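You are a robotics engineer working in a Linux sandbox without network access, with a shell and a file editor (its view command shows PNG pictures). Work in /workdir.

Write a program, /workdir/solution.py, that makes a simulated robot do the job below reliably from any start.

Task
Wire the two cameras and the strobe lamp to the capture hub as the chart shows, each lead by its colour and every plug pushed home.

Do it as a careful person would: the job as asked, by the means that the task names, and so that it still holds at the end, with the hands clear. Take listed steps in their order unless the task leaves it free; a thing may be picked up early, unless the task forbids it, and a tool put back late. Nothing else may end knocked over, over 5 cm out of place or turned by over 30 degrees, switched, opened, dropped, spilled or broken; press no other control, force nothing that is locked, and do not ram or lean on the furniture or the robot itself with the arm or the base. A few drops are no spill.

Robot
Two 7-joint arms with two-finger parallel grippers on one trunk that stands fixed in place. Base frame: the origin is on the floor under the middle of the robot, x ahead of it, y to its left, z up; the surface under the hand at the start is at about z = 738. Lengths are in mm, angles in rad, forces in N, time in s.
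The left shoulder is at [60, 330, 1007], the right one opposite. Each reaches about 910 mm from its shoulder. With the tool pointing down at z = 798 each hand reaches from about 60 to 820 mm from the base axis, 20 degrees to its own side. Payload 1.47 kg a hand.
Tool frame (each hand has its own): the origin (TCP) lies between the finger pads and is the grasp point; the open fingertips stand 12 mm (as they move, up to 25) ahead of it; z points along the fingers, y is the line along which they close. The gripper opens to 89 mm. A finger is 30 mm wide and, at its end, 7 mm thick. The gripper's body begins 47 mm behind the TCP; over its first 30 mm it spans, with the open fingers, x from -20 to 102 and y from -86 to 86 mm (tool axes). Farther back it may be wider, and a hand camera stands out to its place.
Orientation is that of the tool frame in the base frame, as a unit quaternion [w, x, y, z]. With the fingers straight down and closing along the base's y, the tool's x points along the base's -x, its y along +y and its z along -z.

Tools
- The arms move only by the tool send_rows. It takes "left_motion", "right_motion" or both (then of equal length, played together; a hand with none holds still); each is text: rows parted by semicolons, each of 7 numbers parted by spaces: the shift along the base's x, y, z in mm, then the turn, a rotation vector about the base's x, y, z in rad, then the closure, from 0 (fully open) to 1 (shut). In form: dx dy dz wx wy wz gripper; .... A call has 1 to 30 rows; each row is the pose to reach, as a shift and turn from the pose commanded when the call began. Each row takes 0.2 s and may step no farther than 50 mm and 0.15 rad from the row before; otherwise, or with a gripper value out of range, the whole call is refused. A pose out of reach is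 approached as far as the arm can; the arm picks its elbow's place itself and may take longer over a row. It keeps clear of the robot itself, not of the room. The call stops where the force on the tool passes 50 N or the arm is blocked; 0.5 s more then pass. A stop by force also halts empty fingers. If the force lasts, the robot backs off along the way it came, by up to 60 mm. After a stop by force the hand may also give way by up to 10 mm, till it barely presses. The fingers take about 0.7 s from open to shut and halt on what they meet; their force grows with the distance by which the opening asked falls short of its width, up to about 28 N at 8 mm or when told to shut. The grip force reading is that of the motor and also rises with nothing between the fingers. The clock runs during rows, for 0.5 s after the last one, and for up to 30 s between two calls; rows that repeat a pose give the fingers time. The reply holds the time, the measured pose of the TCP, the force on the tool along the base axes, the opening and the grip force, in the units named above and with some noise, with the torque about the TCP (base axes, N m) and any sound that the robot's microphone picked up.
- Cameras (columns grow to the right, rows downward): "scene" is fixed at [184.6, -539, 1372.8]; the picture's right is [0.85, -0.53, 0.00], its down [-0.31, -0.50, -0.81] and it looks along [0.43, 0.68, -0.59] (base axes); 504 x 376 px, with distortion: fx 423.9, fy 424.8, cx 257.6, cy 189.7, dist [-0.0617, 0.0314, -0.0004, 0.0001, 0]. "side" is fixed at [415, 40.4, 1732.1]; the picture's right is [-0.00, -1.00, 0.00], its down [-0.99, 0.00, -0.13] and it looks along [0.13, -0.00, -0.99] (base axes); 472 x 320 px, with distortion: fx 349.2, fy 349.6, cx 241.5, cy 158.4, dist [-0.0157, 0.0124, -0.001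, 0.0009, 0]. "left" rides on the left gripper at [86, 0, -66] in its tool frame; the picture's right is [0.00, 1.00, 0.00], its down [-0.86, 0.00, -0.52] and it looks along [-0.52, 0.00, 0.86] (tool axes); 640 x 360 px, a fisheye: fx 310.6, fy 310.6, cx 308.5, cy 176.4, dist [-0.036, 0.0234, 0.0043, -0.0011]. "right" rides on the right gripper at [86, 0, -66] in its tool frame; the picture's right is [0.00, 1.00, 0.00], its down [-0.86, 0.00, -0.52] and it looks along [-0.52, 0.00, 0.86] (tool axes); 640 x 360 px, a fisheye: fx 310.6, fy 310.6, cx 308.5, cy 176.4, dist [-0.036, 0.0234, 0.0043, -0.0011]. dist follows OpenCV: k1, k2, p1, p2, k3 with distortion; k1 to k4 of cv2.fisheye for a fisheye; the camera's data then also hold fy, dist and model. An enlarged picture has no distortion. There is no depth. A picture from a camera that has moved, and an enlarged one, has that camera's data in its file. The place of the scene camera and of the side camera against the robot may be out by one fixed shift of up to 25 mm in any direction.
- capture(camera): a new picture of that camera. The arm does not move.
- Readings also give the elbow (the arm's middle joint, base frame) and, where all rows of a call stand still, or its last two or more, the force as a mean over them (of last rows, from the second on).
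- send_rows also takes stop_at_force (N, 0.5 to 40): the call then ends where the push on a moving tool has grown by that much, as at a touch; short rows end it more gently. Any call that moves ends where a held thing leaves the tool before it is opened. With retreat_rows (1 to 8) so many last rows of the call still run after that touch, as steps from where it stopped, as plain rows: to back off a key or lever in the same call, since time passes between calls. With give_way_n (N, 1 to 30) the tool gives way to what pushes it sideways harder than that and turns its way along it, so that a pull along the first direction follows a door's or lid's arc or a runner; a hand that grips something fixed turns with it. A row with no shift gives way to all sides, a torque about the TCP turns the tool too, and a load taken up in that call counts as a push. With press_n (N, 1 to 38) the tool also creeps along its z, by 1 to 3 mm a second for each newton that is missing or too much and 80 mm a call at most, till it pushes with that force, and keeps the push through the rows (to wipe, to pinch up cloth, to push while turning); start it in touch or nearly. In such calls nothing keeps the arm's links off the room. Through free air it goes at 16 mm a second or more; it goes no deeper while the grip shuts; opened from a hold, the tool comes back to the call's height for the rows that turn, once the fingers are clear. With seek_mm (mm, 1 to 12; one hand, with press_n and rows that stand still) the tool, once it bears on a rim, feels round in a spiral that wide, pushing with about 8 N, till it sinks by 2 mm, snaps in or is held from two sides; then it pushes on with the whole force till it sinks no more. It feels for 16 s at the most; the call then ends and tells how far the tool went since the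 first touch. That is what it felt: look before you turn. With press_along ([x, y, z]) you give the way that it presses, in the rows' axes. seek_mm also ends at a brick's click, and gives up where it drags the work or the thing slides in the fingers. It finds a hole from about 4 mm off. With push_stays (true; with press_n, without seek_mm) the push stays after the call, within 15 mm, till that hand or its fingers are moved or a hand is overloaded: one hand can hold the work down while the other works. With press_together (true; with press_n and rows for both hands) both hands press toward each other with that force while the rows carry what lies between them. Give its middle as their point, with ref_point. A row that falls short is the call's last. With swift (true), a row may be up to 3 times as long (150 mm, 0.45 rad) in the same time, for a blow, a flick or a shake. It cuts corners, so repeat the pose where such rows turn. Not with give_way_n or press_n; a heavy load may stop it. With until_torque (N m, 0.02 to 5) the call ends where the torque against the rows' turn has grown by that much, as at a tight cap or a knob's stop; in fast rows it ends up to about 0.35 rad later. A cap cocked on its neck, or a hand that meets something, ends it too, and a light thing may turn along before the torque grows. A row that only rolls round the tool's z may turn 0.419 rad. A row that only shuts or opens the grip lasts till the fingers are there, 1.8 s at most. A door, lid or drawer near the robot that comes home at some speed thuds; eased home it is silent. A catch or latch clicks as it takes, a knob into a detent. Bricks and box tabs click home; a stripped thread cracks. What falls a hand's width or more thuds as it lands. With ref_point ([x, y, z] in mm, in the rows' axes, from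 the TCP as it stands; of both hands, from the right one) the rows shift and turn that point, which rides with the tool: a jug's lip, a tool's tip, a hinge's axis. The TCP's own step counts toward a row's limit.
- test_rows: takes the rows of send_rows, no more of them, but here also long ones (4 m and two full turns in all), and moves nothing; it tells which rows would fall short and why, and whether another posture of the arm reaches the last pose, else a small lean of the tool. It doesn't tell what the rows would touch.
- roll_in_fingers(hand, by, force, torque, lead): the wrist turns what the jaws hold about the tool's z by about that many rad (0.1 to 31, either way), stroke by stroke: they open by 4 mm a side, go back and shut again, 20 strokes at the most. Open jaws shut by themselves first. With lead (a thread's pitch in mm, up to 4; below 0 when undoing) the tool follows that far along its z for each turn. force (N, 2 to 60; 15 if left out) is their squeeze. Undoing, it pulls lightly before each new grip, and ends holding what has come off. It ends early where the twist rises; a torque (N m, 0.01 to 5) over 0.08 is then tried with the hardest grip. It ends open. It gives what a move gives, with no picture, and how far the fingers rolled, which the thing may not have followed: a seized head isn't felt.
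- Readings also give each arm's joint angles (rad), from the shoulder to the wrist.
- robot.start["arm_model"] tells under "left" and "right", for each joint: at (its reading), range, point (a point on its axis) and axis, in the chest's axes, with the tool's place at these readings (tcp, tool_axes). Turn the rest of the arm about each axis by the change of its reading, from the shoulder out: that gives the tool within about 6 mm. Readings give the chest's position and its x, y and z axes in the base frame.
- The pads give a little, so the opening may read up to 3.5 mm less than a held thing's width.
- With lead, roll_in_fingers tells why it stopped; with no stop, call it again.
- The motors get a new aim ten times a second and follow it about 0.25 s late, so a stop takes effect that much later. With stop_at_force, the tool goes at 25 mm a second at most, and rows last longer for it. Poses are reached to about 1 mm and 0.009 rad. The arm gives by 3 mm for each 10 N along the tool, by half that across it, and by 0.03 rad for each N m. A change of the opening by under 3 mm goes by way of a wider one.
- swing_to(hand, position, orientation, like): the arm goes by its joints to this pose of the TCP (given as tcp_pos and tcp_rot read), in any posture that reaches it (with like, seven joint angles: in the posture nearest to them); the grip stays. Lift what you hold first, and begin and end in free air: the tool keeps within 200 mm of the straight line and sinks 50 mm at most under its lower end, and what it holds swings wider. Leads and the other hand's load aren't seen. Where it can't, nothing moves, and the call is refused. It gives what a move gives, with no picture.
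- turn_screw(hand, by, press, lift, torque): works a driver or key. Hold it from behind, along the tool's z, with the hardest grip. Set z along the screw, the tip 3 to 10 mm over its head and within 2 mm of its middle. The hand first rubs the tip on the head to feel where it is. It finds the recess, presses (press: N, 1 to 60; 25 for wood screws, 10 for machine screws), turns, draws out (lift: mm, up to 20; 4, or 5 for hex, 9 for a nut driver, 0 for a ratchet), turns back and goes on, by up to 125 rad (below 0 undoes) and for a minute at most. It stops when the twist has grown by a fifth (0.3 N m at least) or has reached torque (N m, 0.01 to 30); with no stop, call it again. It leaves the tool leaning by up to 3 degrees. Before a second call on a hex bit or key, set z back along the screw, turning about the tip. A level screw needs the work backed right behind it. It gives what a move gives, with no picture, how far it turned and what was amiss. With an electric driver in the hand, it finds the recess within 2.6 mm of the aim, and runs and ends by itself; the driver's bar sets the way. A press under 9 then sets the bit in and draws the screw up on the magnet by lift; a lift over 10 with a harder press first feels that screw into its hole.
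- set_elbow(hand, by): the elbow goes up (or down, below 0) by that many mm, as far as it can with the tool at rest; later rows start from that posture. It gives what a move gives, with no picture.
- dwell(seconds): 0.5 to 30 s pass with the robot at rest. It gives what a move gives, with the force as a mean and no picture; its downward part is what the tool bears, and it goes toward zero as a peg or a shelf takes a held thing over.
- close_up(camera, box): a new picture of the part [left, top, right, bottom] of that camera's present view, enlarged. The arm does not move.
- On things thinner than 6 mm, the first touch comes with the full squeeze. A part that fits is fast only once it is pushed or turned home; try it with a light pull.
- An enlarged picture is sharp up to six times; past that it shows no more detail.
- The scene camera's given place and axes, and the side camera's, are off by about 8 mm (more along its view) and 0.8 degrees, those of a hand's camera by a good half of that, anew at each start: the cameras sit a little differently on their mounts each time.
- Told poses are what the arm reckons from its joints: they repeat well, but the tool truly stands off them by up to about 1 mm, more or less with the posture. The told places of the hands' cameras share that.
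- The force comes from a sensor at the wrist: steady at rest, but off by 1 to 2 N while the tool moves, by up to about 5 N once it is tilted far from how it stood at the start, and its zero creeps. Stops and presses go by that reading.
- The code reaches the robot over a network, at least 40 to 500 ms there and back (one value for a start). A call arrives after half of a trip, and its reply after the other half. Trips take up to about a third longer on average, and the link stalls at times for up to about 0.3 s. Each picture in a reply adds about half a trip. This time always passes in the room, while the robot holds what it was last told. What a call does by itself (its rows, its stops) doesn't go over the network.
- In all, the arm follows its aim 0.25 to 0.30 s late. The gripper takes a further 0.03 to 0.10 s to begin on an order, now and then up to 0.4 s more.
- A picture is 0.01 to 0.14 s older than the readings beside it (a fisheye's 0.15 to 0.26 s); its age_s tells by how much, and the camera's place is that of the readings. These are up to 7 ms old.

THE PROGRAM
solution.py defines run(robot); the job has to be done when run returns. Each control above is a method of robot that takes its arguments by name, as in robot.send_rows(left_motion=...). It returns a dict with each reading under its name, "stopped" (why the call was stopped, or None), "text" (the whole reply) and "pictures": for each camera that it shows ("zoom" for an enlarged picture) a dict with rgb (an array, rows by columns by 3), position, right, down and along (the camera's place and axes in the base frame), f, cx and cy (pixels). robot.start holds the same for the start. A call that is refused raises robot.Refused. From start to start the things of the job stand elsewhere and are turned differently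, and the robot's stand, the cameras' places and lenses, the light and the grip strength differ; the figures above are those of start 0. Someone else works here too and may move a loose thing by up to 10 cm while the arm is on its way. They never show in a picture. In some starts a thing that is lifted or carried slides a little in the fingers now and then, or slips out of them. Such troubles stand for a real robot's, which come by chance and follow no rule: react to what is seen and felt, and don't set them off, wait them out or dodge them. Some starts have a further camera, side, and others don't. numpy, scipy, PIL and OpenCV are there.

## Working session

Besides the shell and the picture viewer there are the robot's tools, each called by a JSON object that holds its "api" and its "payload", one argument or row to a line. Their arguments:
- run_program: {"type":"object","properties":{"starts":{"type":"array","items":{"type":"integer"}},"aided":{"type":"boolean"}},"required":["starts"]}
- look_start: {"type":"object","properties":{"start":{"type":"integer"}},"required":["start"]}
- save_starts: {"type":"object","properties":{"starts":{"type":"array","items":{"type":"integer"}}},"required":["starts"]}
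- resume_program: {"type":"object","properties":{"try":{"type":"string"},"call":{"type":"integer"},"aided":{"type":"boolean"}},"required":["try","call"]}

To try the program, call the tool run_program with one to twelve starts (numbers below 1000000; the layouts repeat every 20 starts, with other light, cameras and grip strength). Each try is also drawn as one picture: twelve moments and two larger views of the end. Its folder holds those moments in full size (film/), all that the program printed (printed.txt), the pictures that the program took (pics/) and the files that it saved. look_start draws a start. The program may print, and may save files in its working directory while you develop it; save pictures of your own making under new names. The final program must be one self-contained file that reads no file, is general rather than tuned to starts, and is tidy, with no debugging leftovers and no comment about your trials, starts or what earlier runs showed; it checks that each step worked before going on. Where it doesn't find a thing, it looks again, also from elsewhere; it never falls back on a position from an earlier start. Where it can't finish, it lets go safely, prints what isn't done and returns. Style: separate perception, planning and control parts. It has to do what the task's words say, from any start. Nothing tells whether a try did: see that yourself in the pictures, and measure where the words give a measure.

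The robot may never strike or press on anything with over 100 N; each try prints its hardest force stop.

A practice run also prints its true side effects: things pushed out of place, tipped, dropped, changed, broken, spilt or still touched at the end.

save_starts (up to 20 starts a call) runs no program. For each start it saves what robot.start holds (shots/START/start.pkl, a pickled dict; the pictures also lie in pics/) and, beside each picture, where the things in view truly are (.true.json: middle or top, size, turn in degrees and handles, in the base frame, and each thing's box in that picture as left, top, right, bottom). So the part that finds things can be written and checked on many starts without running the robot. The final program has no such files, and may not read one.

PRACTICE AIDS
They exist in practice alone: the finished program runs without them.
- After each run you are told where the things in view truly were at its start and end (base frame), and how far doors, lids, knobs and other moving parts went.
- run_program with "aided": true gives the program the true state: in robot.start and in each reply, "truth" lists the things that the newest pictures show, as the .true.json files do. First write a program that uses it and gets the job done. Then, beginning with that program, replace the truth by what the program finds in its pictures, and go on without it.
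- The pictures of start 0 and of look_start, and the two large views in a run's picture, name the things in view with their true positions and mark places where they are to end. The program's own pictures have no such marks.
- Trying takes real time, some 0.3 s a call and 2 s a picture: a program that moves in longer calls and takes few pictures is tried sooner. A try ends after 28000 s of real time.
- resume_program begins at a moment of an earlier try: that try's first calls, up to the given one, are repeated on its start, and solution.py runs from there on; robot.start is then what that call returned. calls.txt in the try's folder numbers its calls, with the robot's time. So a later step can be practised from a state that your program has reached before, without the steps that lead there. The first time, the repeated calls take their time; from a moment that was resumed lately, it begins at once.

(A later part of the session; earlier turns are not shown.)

{"api": "run_program", "payload": {
  "starts": [3010,3011,3012,3013,3014,3015,3016,3017,3018,3019]
}}

```text
start 3010: the program ran to its end; ended at 467 s after 259 calls; force stops 0; side effects: none; picture: runs/028_start3010/film.png
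truly, at the start (base frame, mm): red lead middle [440.0, 139.0, 743.0]; red plug middle [533.0, 179.0, 747.0], turned -81.0 degrees; red plug middle [541.0, 128.0, 747.0], turned -81.0 degrees; green lead middle [415.0, 271.0, 743.0]; green plug middle [518.0, 275.0, 747.0], turned -102.0 degrees; green plug middle [507.0, 225.0, 747.0], turned -102.0 degrees; blue lead middle [409.0, 21.0, 743.0]; blue plug middle [506.0, 48.0, 747.0], turned -89.0 degrees; blue plug middle [507.0, -3.0, 747.0], turned -89.0 degrees; orange lead middle [402.0, -169.0, 743.0]; orange plug middle [504.0, -151.0, 747.0], turned -95.0 degrees; orange plug middle [500.0, -203.0, 747.0], turned -95.0 degrees; yellow lead middle [452.0, -61.0, 743.0]; yellow plug middle [553.0, -54.0, 747.0], turned -101.0 degrees; yellow plug middle [543.0, -105.0, 747.0], turned -101.0 degrees; marker block middle [514.0, 455.0, 752.0], turned -96.0 degrees
truly, at the end (base frame, mm): red lead middle [513.0, 210.0, 763.0]; red plug middle [602.0, 297.0, 778.0], turned -90.0 degrees; red plug middle [602.0, 125.0, 779.0], turned -91.0 degrees; green lead middle [506.0, 211.0, 764.0]; green plug middle [604.0, 253.0, 778.0], turned -90.0 degrees; green plug middle [604.0, 168.0, 778.0], turned -90.0 degrees; blue lead middle [509.0, -29.0, 762.0]; blue plug middle [602.0, 36.0, 778.0], turned -90.0 degrees; blue plug middle [602.0, -93.0, 778.0], turned -90.0 degrees; orange lead middle [521.0, -28.0, 769.0]; orange plug middle [604.0, 80.0, 778.0], turned -90.0 degrees; orange plug middle [604.0, -137.0, 779.0], turned -90.0 degrees; yellow lead middle [520.0, -112.0, 763.0]; yellow plug middle [602.0, -8.0, 779.0], turned -89.0 degrees; yellow plug middle [602.0, -217.0, 778.0], turned -90.0 degrees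; marker block middle [514.0, 455.0, 752.0], turned -96.0 degrees
all ten plugs are home

start 3011: the program ran to its end; ended at 608 s after 261 calls; force stops 0; side effects: none; picture: runs/028_start3011/film.png
truly, at the start (base frame, mm): red lead middle [480.0, 98.0, 743.0]; red plug middle [578.0, 127.0, 747.0], turned -88.0 degrees; red plug middle [578.0, 75.0, 747.0], turned -89.0 degrees; green lead middle [495.0, 182.0, 743.0]; green plug middle [578.0, 242.0, 747.0], turned -69.0 degrees; green plug middle [598.0, 194.0, 747.0], turned -69.0 degrees; blue lead middle [462.0, -21.0, 743.0]; blue plug middle [557.0, 13.0, 747.0], turned -85.0 degrees; blue plug middle [561.0, -39.0, 747.0], turned -85.0 degrees; orange lead middle [501.0, -285.0, 743.0]; orange plug middle [582.0, -221.0, 747.0], turned -66.0 degrees; orange plug middle [603.0, -268.0, 747.0], turned -66.0 degrees; yellow lead middle [505.0, -128.0, 743.0]; yellow plug middle [597.0, -85.0, 747.0], turned -80.0 degrees; yellow plug middle [606.0, -136.0, 747.0], turned -80.0 degrees; marker block middle [564.0, 405.0, 752.0], turned -96.0 degrees
truly, at the end (base frame, mm): red lead middle [564.0, 160.0, 761.0]; red plug middle [652.0, 247.0, 778.0], turned -90.0 degrees; red plug middle [652.0, 74.0, 778.0], turned -90.0 degrees; green lead middle [556.0, 160.0, 764.0]; green plug middle [654.0, 203.0, 779.0], turned -90.0 degrees; green plug middle [654.0, 118.0, 778.0], turned -90.0 degrees; blue lead middle [558.0, -79.0, 764.0]; blue plug middle [652.0, -14.0, 778.0], turned -90.0 degrees; blue plug middle [652.0, -143.0, 778.0], turned -90.0 degrees; orange lead middle [571.0, -78.0, 771.0]; orange plug middle [654.0, 30.0, 778.0], turned -89.0 degrees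; orange plug middle [654.0, -186.0, 778.0], turned -90.0 degrees; yellow lead middle [570.0, -162.0, 765.0]; yellow plug middle [652.0, -58.0, 778.0], turned -89.0 degrees; yellow plug middle [652.0, -267.0, 778.0], turned -90.0 degrees; marker block middle [509.0, 505.0, 752.0], turned -6.0 degrees
all ten plugs are home

start 3012: the program ran to its end; ended at 486 s after 278 calls; force stops 0; side effects: none; picture: runs/028_start3012/film.png
truly, at the start (base frame, mm): red lead middle [452.0, 85.0, 747.0]; red plug middle [541.0, 99.0, 748.0], turned 107.0 degrees; red plug middle [540.0, 49.0, 747.0], turned 61.0 degrees; green lead middle [492.0, 196.0, 743.0]; green plug middle [593.0, 215.0, 747.0], turned -94.0 degrees; green plug middle [589.0, 163.0, 747.0], turned -94.0 degrees; blue lead middle [509.0, -45.0, 743.0]; blue plug middle [608.0, -22.0, 747.0], turned -87.0 degrees; blue plug middle [605.0, -72.0, 747.0], turned -92.0 degrees; orange lead middle [485.0, -240.0, 744.0]; orange plug middle [586.0, -265.0, 748.0], turned -118.0 degrees; orange plug middle [560.0, -311.0, 747.0], turned -119.0 degrees; yellow lead middle [508.0, -170.0, 743.0]; yellow plug middle [593.0, -116.0, 747.0], turned -72.0 degrees; yellow plug middle [609.0, -165.0, 747.0], turned -72.0 degrees; marker block middle [564.0, 355.0, 752.0], turned -96.0 degrees
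truly, at the end (base frame, mm): red lead middle [563.0, 111.0, 771.0]; red plug middle [652.0, 24.0, 778.0], turned 89.0 degrees; red plug middle [652.0, 197.0, 778.0], turned 90.0 degrees; green lead middle [555.0, 112.0, 769.0]; green plug middle [654.0, 153.0, 779.0], turned -90.0 degrees; green plug middle [654.0, 68.0, 778.0], turned -90.0 degrees; blue lead middle [558.0, -129.0, 763.0]; blue plug middle [652.0, -64.0, 778.0], turned -90.0 degrees; blue plug middle [652.0, -193.0, 778.0], turned -90.0 degrees; orange lead middle [571.0, -128.0, 770.0]; orange plug middle [654.0, -20.0, 778.0], turned -89.0 degrees; orange plug middle [654.0, -237.0, 778.0], turned -90.0 degrees; yellow lead middle [570.0, -211.0, 764.0]; yellow plug middle [652.0, -108.0, 778.0], turned -89.0 degrees; yellow plug middle [652.0, -317.0, 778.0], turned -90.0 degrees; marker block middle [509.0, 455.0, 752.0], turned -6.0 degrees
all ten plugs are home

start 3013: the program ran to its end; ended at 489 s after 254 calls; force stops 0; side effects: none; picture: runs/028_start3013/film.png
truly, at the start (base frame, mm): red lead middle [450.0, 185.0, 743.0]; red plug middle [551.0, 176.0, 747.0], turned -110.0 degrees; red plug middle [533.0, 127.0, 747.0], turned -110.0 degrees; green lead middle [404.0, 269.0, 743.0]; green plug middle [507.0, 277.0, 747.0], turned -100.0 degrees; green plug middle [498.0, 225.0, 747.0], turned -100.0 degrees; blue lead middle [437.0, 44.0, 743.0]; blue plug middle [530.0, 84.0, 747.0], turned -82.0 degrees; blue plug middle [538.0, 33.0, 747.0], turned -82.0 degrees; orange lead middle [419.0, -191.0, 743.0]; orange plug middle [513.0, -149.0, 747.0], turned -81.0 degrees; orange plug middle [522.0, -200.0, 747.0], turned -81.0 degrees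; yellow lead middle [410.0, -57.0, 743.0]; yellow plug middle [509.0, -35.0, 747.0], turned -93.0 degrees; yellow plug middle [507.0, -87.0, 747.0], turned -93.0 degrees; marker block middle [514.0, 455.0, 752.0], turned -96.0 degrees
truly, at the end (base frame, mm): red lead middle [514.0, 210.0, 761.0]; red plug middle [602.0, 297.0, 778.0], turned -90.0 degrees; red plug middle [602.0, 124.0, 778.0], turned -91.0 degrees; green lead middle [506.0, 211.0, 763.0]; green plug middle [604.0, 253.0, 778.0], turned -90.0 degrees; green plug middle [604.0, 168.0, 778.0], turned -90.0 degrees; blue lead middle [508.0, -29.0, 763.0]; blue plug middle [602.0, 36.0, 778.0], turned -90.0 degrees; blue plug middle [602.0, -93.0, 779.0], turned -90.0 degrees; orange lead middle [521.0, -28.0, 771.0]; orange plug middle [604.0, 80.0, 778.0], turned -89.0 degrees; orange plug middle [604.0, -136.0, 778.0], turned -90.0 degrees; yellow lead middle [520.0, -112.0, 765.0]; yellow plug middle [602.0, -8.0, 779.0], turned -89.0 degrees; yellow plug middle [602.0, -217.0, 778.0], turned -90.0 degrees; marker block middle [514.0, 455.0, 752.0], turned -96.0 degrees
all ten plugs are home

start 3014: the program ran to its end; ended at 533 s after 263 calls; force stops 0; side effects: none; picture: runs/028_start3014/film.png
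truly, at the start (base frame, mm): red lead middle [460.0, 150.0, 743.0]; red plug middle [561.0, 154.0, 747.0], turned -102.0 degrees; red plug middle [551.0, 104.0, 747.0], turned -102.0 degrees; green lead middle [420.0, 256.0, 743.0]; green plug middle [523.0, 265.0, 747.0], turned -100.0 degrees; green plug middle [514.0, 213.0, 747.0], turned -100.0 degrees; blue lead middle [412.0, 41.0, 743.0]; blue plug middle [513.0, 54.0, 747.0], turned -97.0 degrees; blue plug middle [506.0, 3.0, 747.0], turned -99.0 degrees; orange lead middle [422.0, -171.0, 743.0]; orange plug middle [524.0, -182.0, 747.0], turned -111.0 degrees; orange plug middle [506.0, -231.0, 747.0], turned -111.0 degrees; yellow lead middle [468.0, -38.0, 743.0]; yellow plug middle [569.0, -49.0, 747.0], turned -111.0 degrees; yellow plug middle [550.0, -97.0, 747.0], turned -111.0 degrees; marker block middle [514.0, 455.0, 752.0], turned -96.0 degrees
truly, at the end (base frame, mm): red lead middle [514.0, 210.0, 760.0]; red plug middle [602.0, 297.0, 778.0], turned -90.0 degrees; red plug middle [602.0, 124.0, 778.0], turned -91.0 degrees; green lead middle [506.0, 211.0, 762.0]; green plug middle [604.0, 253.0, 778.0], turned -90.0 degrees; green plug middle [604.0, 168.0, 778.0], turned -90.0 degrees; blue lead middle [508.0, -29.0, 764.0]; blue plug middle [602.0, 36.0, 778.0], turned -90.0 degrees; blue plug middle [602.0, -93.0, 778.0], turned -90.0 degrees; orange lead middle [521.0, -28.0, 770.0]; orange plug middle [604.0, 80.0, 778.0], turned -90.0 degrees; orange plug middle [604.0, -137.0, 778.0], turned -90.0 degrees; yellow lead middle [520.0, -112.0, 765.0]; yellow plug middle [602.0, -8.0, 778.0], turned -90.0 degrees; yellow plug middle [602.0, -217.0, 778.0], turned -90.0 degrees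; marker block middle [514.0, 455.0, 752.0], turned -96.0 degrees
all ten plugs are home

start 3015: the program ran to its end; ended at 449 s after 243 calls; force stops 0; side effects: none; picture: runs/028_start3015/film.png
truly, at the start (base frame, mm): red lead middle [447.0, 71.0, 743.0]; red plug middle [544.0, 101.0, 747.0], turned -87.0 degrees; red plug middle [546.0, 50.0, 747.0], turned -87.0 degrees; green lead middle [466.0, 241.0, 743.0]; green plug middle [569.0, 244.0, 747.0], turned -103.0 degrees; green plug middle [557.0, 193.0, 747.0], turned -103.0 degrees; blue lead middle [457.0, -34.0, 744.0]; blue plug middle [559.0, 2.0, 747.0], turned -84.0 degrees; blue plug middle [548.0, -48.0, 747.0], turned -79.0 degrees; orange lead middle [478.0, -243.0, 743.0]; orange plug middle [579.0, -224.0, 747.0], turned -94.0 degrees; orange plug middle [575.0, -276.0, 747.0], turned -94.0 degrees; yellow lead middle [488.0, -103.0, 744.0]; yellow plug middle [589.0, -107.0, 747.0], turned -104.0 degrees; yellow plug middle [577.0, -147.0, 747.0], turned -103.0 degrees; marker block middle [564.0, 405.0, 752.0], turned -96.0 degrees
truly, at the end (base frame, mm): red lead middle [564.0, 160.0, 761.0]; red plug middle [652.0, 247.0, 778.0], turned -90.0 degrees; red plug middle [652.0, 74.0, 778.0], turned -91.0 degrees; green lead middle [556.0, 161.0, 764.0]; green plug middle [654.0, 203.0, 778.0], turned -90.0 degrees; green plug middle [654.0, 118.0, 778.0], turned -90.0 degrees; blue lead middle [559.0, -79.0, 760.0]; blue plug middle [652.0, -14.0, 778.0], turned -90.0 degrees; blue plug middle [652.0, -143.0, 778.0], turned -90.0 degrees; orange lead middle [571.0, -78.0, 768.0]; orange plug middle [654.0, 30.0, 778.0], turned -90.0 degrees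; orange plug middle [654.0, -186.0, 778.0], turned -90.0 degrees; yellow lead middle [570.0, -161.0, 761.0]; yellow plug middle [652.0, -58.0, 777.0], turned -88.0 degrees; yellow plug middle [652.0, -266.0, 778.0], turned -91.0 degrees; marker block middle [509.0, 505.0, 752.0], turned -6.0 degrees
all ten plugs are home

start 3016: the program ran to its end; ended at 479 s after 264 calls; force stops 0; side effects: none; picture: runs/028_start3016/film.png
truly, at the start (base frame, mm): red lead middle [425.0, -19.0, 744.0]; red plug middle [522.0, 5.0, 748.0], turned -87.0 degrees; red plug middle [523.0, -37.0, 747.0], turned -88.0 degrees; green lead middle [464.0, 52.0, 743.0]; green plug middle [547.0, 113.0, 747.0], turned -68.0 degrees; green plug middle [566.0, 64.0, 747.0], turned -68.0 degrees; blue lead middle [447.0, -120.0, 744.0]; blue plug middle [547.0, -81.0, 747.0], turned -82.0 degrees; blue plug middle [542.0, -135.0, 747.0], turned -83.0 degrees; orange lead middle [386.0, -311.0, 743.0]; orange plug middle [489.0, -308.0, 747.0], turned -103.0 degrees; orange plug middle [478.0, -359.0, 747.0], turned -103.0 degrees; yellow lead middle [405.0, -188.0, 745.0]; yellow plug middle [494.0, -186.0, 747.0], turned -109.0 degrees; yellow plug middle [506.0, -232.0, 747.0], turned -101.0 degrees; marker block middle [514.0, 305.0, 752.0], turned -96.0 degrees
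truly, at the end (base frame, mm): red lead middle [513.0, 60.0, 762.0]; red plug middle [602.0, 147.0, 778.0], turned -90.0 degrees; red plug middle [602.0, -26.0, 778.0], turned -90.0 degrees; green lead middle [506.0, 60.0, 763.0]; green plug middle [604.0, 103.0, 778.0], turned -90.0 degrees; green plug middle [604.0, 18.0, 778.0], turned -90.0 degrees; blue lead middle [509.0, -181.0, 761.0]; blue plug middle [602.0, -114.0, 779.0], turned -90.0 degrees; blue plug middle [602.0, -243.0, 779.0], turned -89.0 degrees; orange lead middle [521.0, -178.0, 770.0]; orange plug middle [604.0, -70.0, 778.0], turned -89.0 degrees; orange plug middle [604.0, -287.0, 778.0], turned -90.0 degrees; yellow lead middle [519.0, -262.0, 767.0]; yellow plug middle [602.0, -158.0, 778.0], turned -88.0 degrees; yellow plug middle [602.0, -367.0, 778.0], turned -90.0 degrees; marker block middle [459.0, 405.0, 752.0], turned -6.0 degrees
all ten plugs are home

start 3017: the program ran to its end; ended at 536 s after 244 calls; force stops 0; side effects: none; picture: runs/028_start3017/film.png
truly, at the start (base frame, mm): red lead middle [475.0, 162.0, 743.0]; red plug middle [575.0, 175.0, 747.0], turned -98.0 degrees; red plug middle [568.0, 123.0, 747.0], turned -98.0 degrees; green lead middle [502.0, 289.0, 743.0]; green plug middle [604.0, 274.0, 747.0], turned -113.0 degrees; green plug middle [584.0, 226.0, 747.0], turned -113.0 degrees; blue lead middle [493.0, 60.0, 743.0]; blue plug middle [592.0, 81.0, 747.0], turned -93.0 degrees; blue plug middle [590.0, 29.0, 747.0], turned -93.0 degrees; orange lead middle [464.0, -204.0, 743.0]; orange plug middle [559.0, -163.0, 747.0], turned -81.0 degrees; orange plug middle [567.0, -215.0, 747.0], turned -81.0 degrees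; yellow lead middle [440.0, -84.0, 743.0]; yellow plug middle [525.0, -28.0, 747.0], turned -71.0 degrees; yellow plug middle [541.0, -76.0, 747.0], turned -71.0 degrees; marker block middle [564.0, 455.0, 752.0], turned -96.0 degrees
truly, at the end (base frame, mm): red lead middle [564.0, 210.0, 761.0]; red plug middle [652.0, 297.0, 778.0], turned -90.0 degrees; red plug middle [652.0, 124.0, 778.0], turned -91.0 degrees; green lead middle [556.0, 211.0, 764.0]; green plug middle [654.0, 253.0, 779.0], turned -90.0 degrees; green plug middle [654.0, 168.0, 778.0], turned -90.0 degrees; blue lead middle [558.0, -29.0, 762.0]; blue plug middle [652.0, 36.0, 778.0], turned -90.0 degrees; blue plug middle [652.0, -93.0, 778.0], turned -90.0 degrees; orange lead middle [571.0, -28.0, 769.0]; orange plug middle [654.0, 80.0, 778.0], turned -90.0 degrees; orange plug middle [654.0, -136.0, 779.0], turned -90.0 degrees; yellow lead middle [570.0, -112.0, 764.0]; yellow plug middle [652.0, -8.0, 778.0], turned -89.0 degrees; yellow plug middle [652.0, -217.0, 778.0], turned -91.0 degrees; marker block middle [564.0, 455.0, 752.0], turned -96.0 degrees
all ten plugs are home

start 3018: the program ran to its end; ended at 533 s after 259 calls; force stops 0; side effects: none; picture: runs/028_start3018/film.png
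truly, at the start (base frame, mm): red lead middle [574.0, 77.0, 747.0]; red plug middle [677.0, 58.0, 749.0], turned -116.0 degrees; red plug middle [640.0, -3.0, 748.0], turned -126.0 degrees; green lead middle [552.0, 98.0, 743.0]; green plug middle [639.0, 154.0, 747.0], turned -71.0 degrees; green plug middle [655.0, 105.0, 747.0], turned -71.0 degrees; blue lead middle [511.0, -65.0, 743.0]; blue plug middle [610.0, -45.0, 747.0], turned -94.0 degrees; blue plug middle [607.0, -97.0, 747.0], turned -94.0 degrees; orange lead middle [483.0, -245.0, 743.0]; orange plug middle [585.0, -231.0, 747.0], turned -97.0 degrees; orange plug middle [579.0, -283.0, 747.0], turned -97.0 degrees; yellow lead middle [526.0, -153.0, 743.0]; yellow plug middle [626.0, -138.0, 747.0], turned -96.0 degrees; yellow plug middle [621.0, -189.0, 747.0], turned -96.0 degrees
truly, at the end (base frame, mm): red lead middle [613.0, 110.0, 760.0]; red plug middle [702.0, 197.0, 778.0], turned -90.0 degrees; red plug middle [702.0, 24.0, 778.0], turned -90.0 degrees; green lead middle [606.0, 109.0, 762.0]; green plug middle [704.0, 153.0, 778.0], turned -90.0 degrees; green plug middle [704.0, 68.0, 778.0], turned -90.0 degrees; blue lead middle [609.0, -128.0, 761.0]; blue plug middle [702.0, -64.0, 778.0], turned -90.0 degrees; blue plug middle [702.0, -193.0, 778.0], turned -90.0 degrees; orange lead middle [622.0, -128.0, 768.0]; orange plug middle [704.0, -20.0, 778.0], turned -90.0 degrees; orange plug middle [704.0, -236.0, 778.0], turned -90.0 degrees; yellow lead middle [620.0, -211.0, 763.0]; yellow plug middle [702.0, -108.0, 778.0], turned -90.0 degrees; yellow plug middle [702.0, -317.0, 778.0], turned -90.0 degrees; marker block middle [559.0, 455.0, 752.0], turned -6.0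 degrees
all ten plugs are home

start 3019: the program ran to its end; ended at 516 s after 255 calls; force stops 0; side effects: none; picture: runs/028_start3019/film.png
truly, at the start (base frame, mm): red lead middle [459.0, 23.0, 743.0]; red plug middle [559.0, 39.0, 747.0], turned -96.0 degrees; red plug middle [554.0, -13.0, 747.0], turned -96.0 degrees; green lead middle [463.0, 138.0, 743.0]; green plug middle [563.0, 163.0, 747.0], turned -91.0 degrees; green plug middle [562.0, 111.0, 747.0], turned -91.0 degrees; blue lead middle [452.0, -113.0, 743.0]; blue plug middle [539.0, -63.0, 747.0], turned -75.0 degrees; blue plug middle [553.0, -112.0, 747.0], turned -75.0 degrees; orange lead middle [413.0, -302.0, 743.0]; orange plug middle [514.0, -314.0, 747.0], turned -111.0 degrees; orange plug middle [497.0, -362.0, 747.0], turned -111.0 degrees; yellow lead middle [446.0, -247.0, 745.0]; yellow plug middle [544.0, -197.0, 747.0], turned -74.0 degrees; yellow plug middle [542.0, -263.0, 747.0], turned -81.0 degrees; marker block middle [514.0, 305.0, 752.0], turned -96.0 degrees
truly, at the end (base frame, mm): red lead middle [513.0, 60.0, 762.0]; red plug middle [602.0, 147.0, 778.0], turned -90.0 degrees; red plug middle [602.0, -26.0, 778.0], turned -91.0 degrees; green lead middle [506.0, 62.0, 764.0]; green plug middle [604.0, 103.0, 779.0], turned -90.0 degrees; green plug middle [604.0, 18.0, 778.0], turned -90.0 degrees; blue lead middle [508.0, -179.0, 762.0]; blue plug middle [602.0, -114.0, 778.0], turned -90.0 degrees; blue plug middle [602.0, -243.0, 778.0], turned -90.0 degrees; orange lead middle [521.0, -178.0, 769.0]; orange plug middle [604.0, -70.0, 778.0], turned -90.0 degrees; orange plug middle [604.0, -286.0, 778.0], turned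 -90.0 degrees; yellow lead middle [520.0, -262.0, 765.0]; yellow plug middle [602.0, -158.0, 778.0], turned -90.0 degrees; yellow plug middle [602.0, -367.0, 778.0], turned -91.0 degrees; marker block middle [459.0, 405.0, 752.0], turned -6.0 degrees
the right arm keeps its posture: it found no way there; nothing moved
all ten plugs are home
```

View /workdir/runs/028_start3019/film.png

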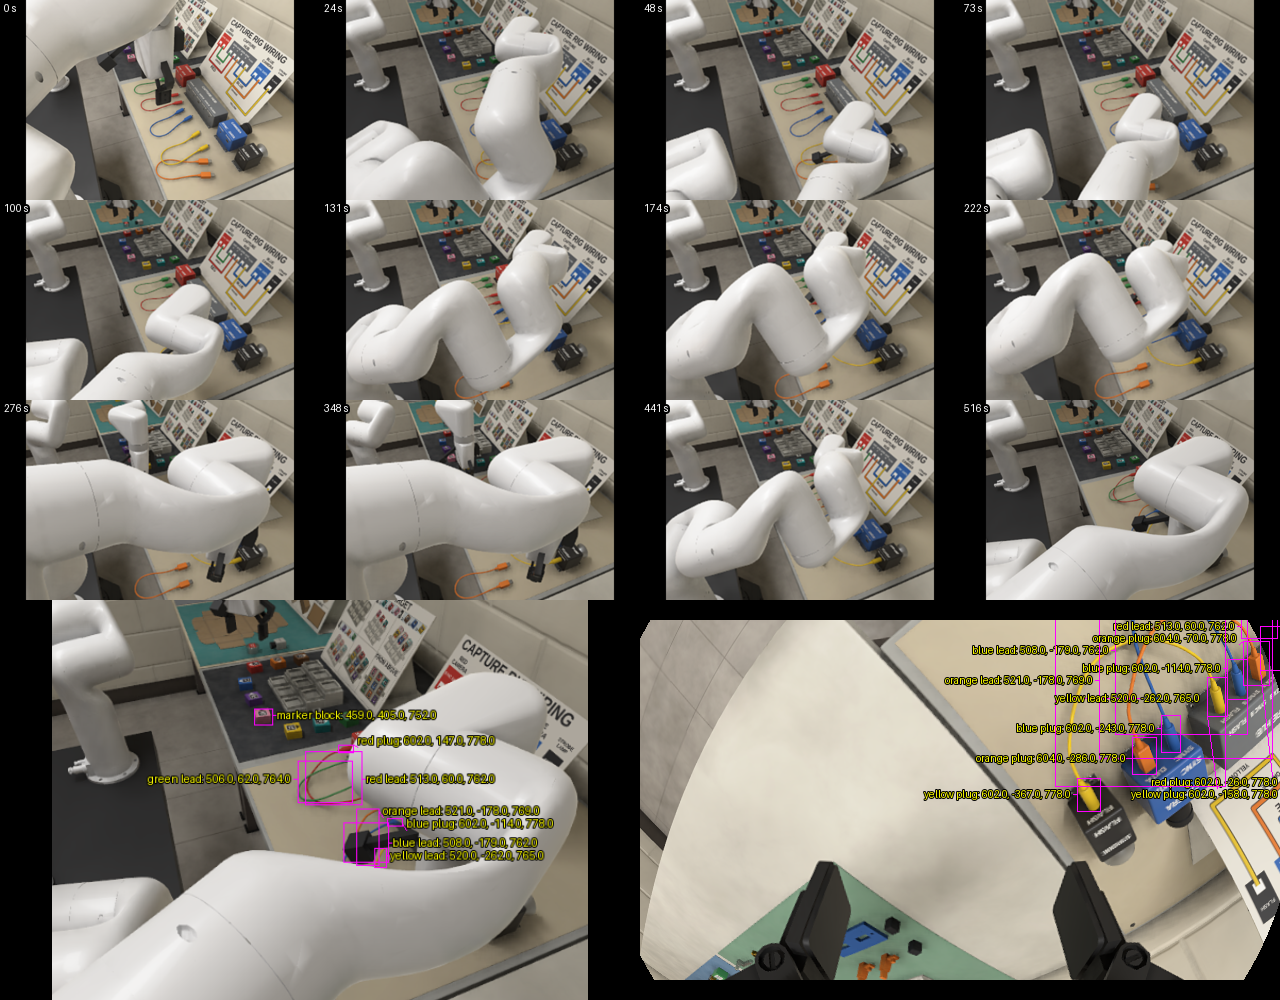

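```bash
cd /workdir; md5sum solution.py runs/027_start3000/solution.py runs/028_start3019/solution.py; cat runs/027_start30*/printed.txt runs/028_start30*/printed.txt | sort | uniq -c; grep -n "^import\|^from" solution.py; grep -n -i "truth\|open(\|imwrite\|imread\|trial\|debug" solution.py
```

```text
3a2646695650e0db574d3dfc3658f2a6  solution.py
3a2646695650e0db574d3dfc3658f2a6  runs/027_start3000/solution.py
3a2646695650e0db574d3dfc3658f2a6  runs/028_start3019/solution.py
     20 all ten plugs are home
      1 the right arm keeps its posture: it found no way there; nothing moved
6:import itertools
7:from dataclasses import dataclass, replace
9:import cv2
10:import numpy as np
11:from scipy import ndimage
12:from scipy.optimize import least_squares
13:from scipy.spatial.transform import Rotation
```

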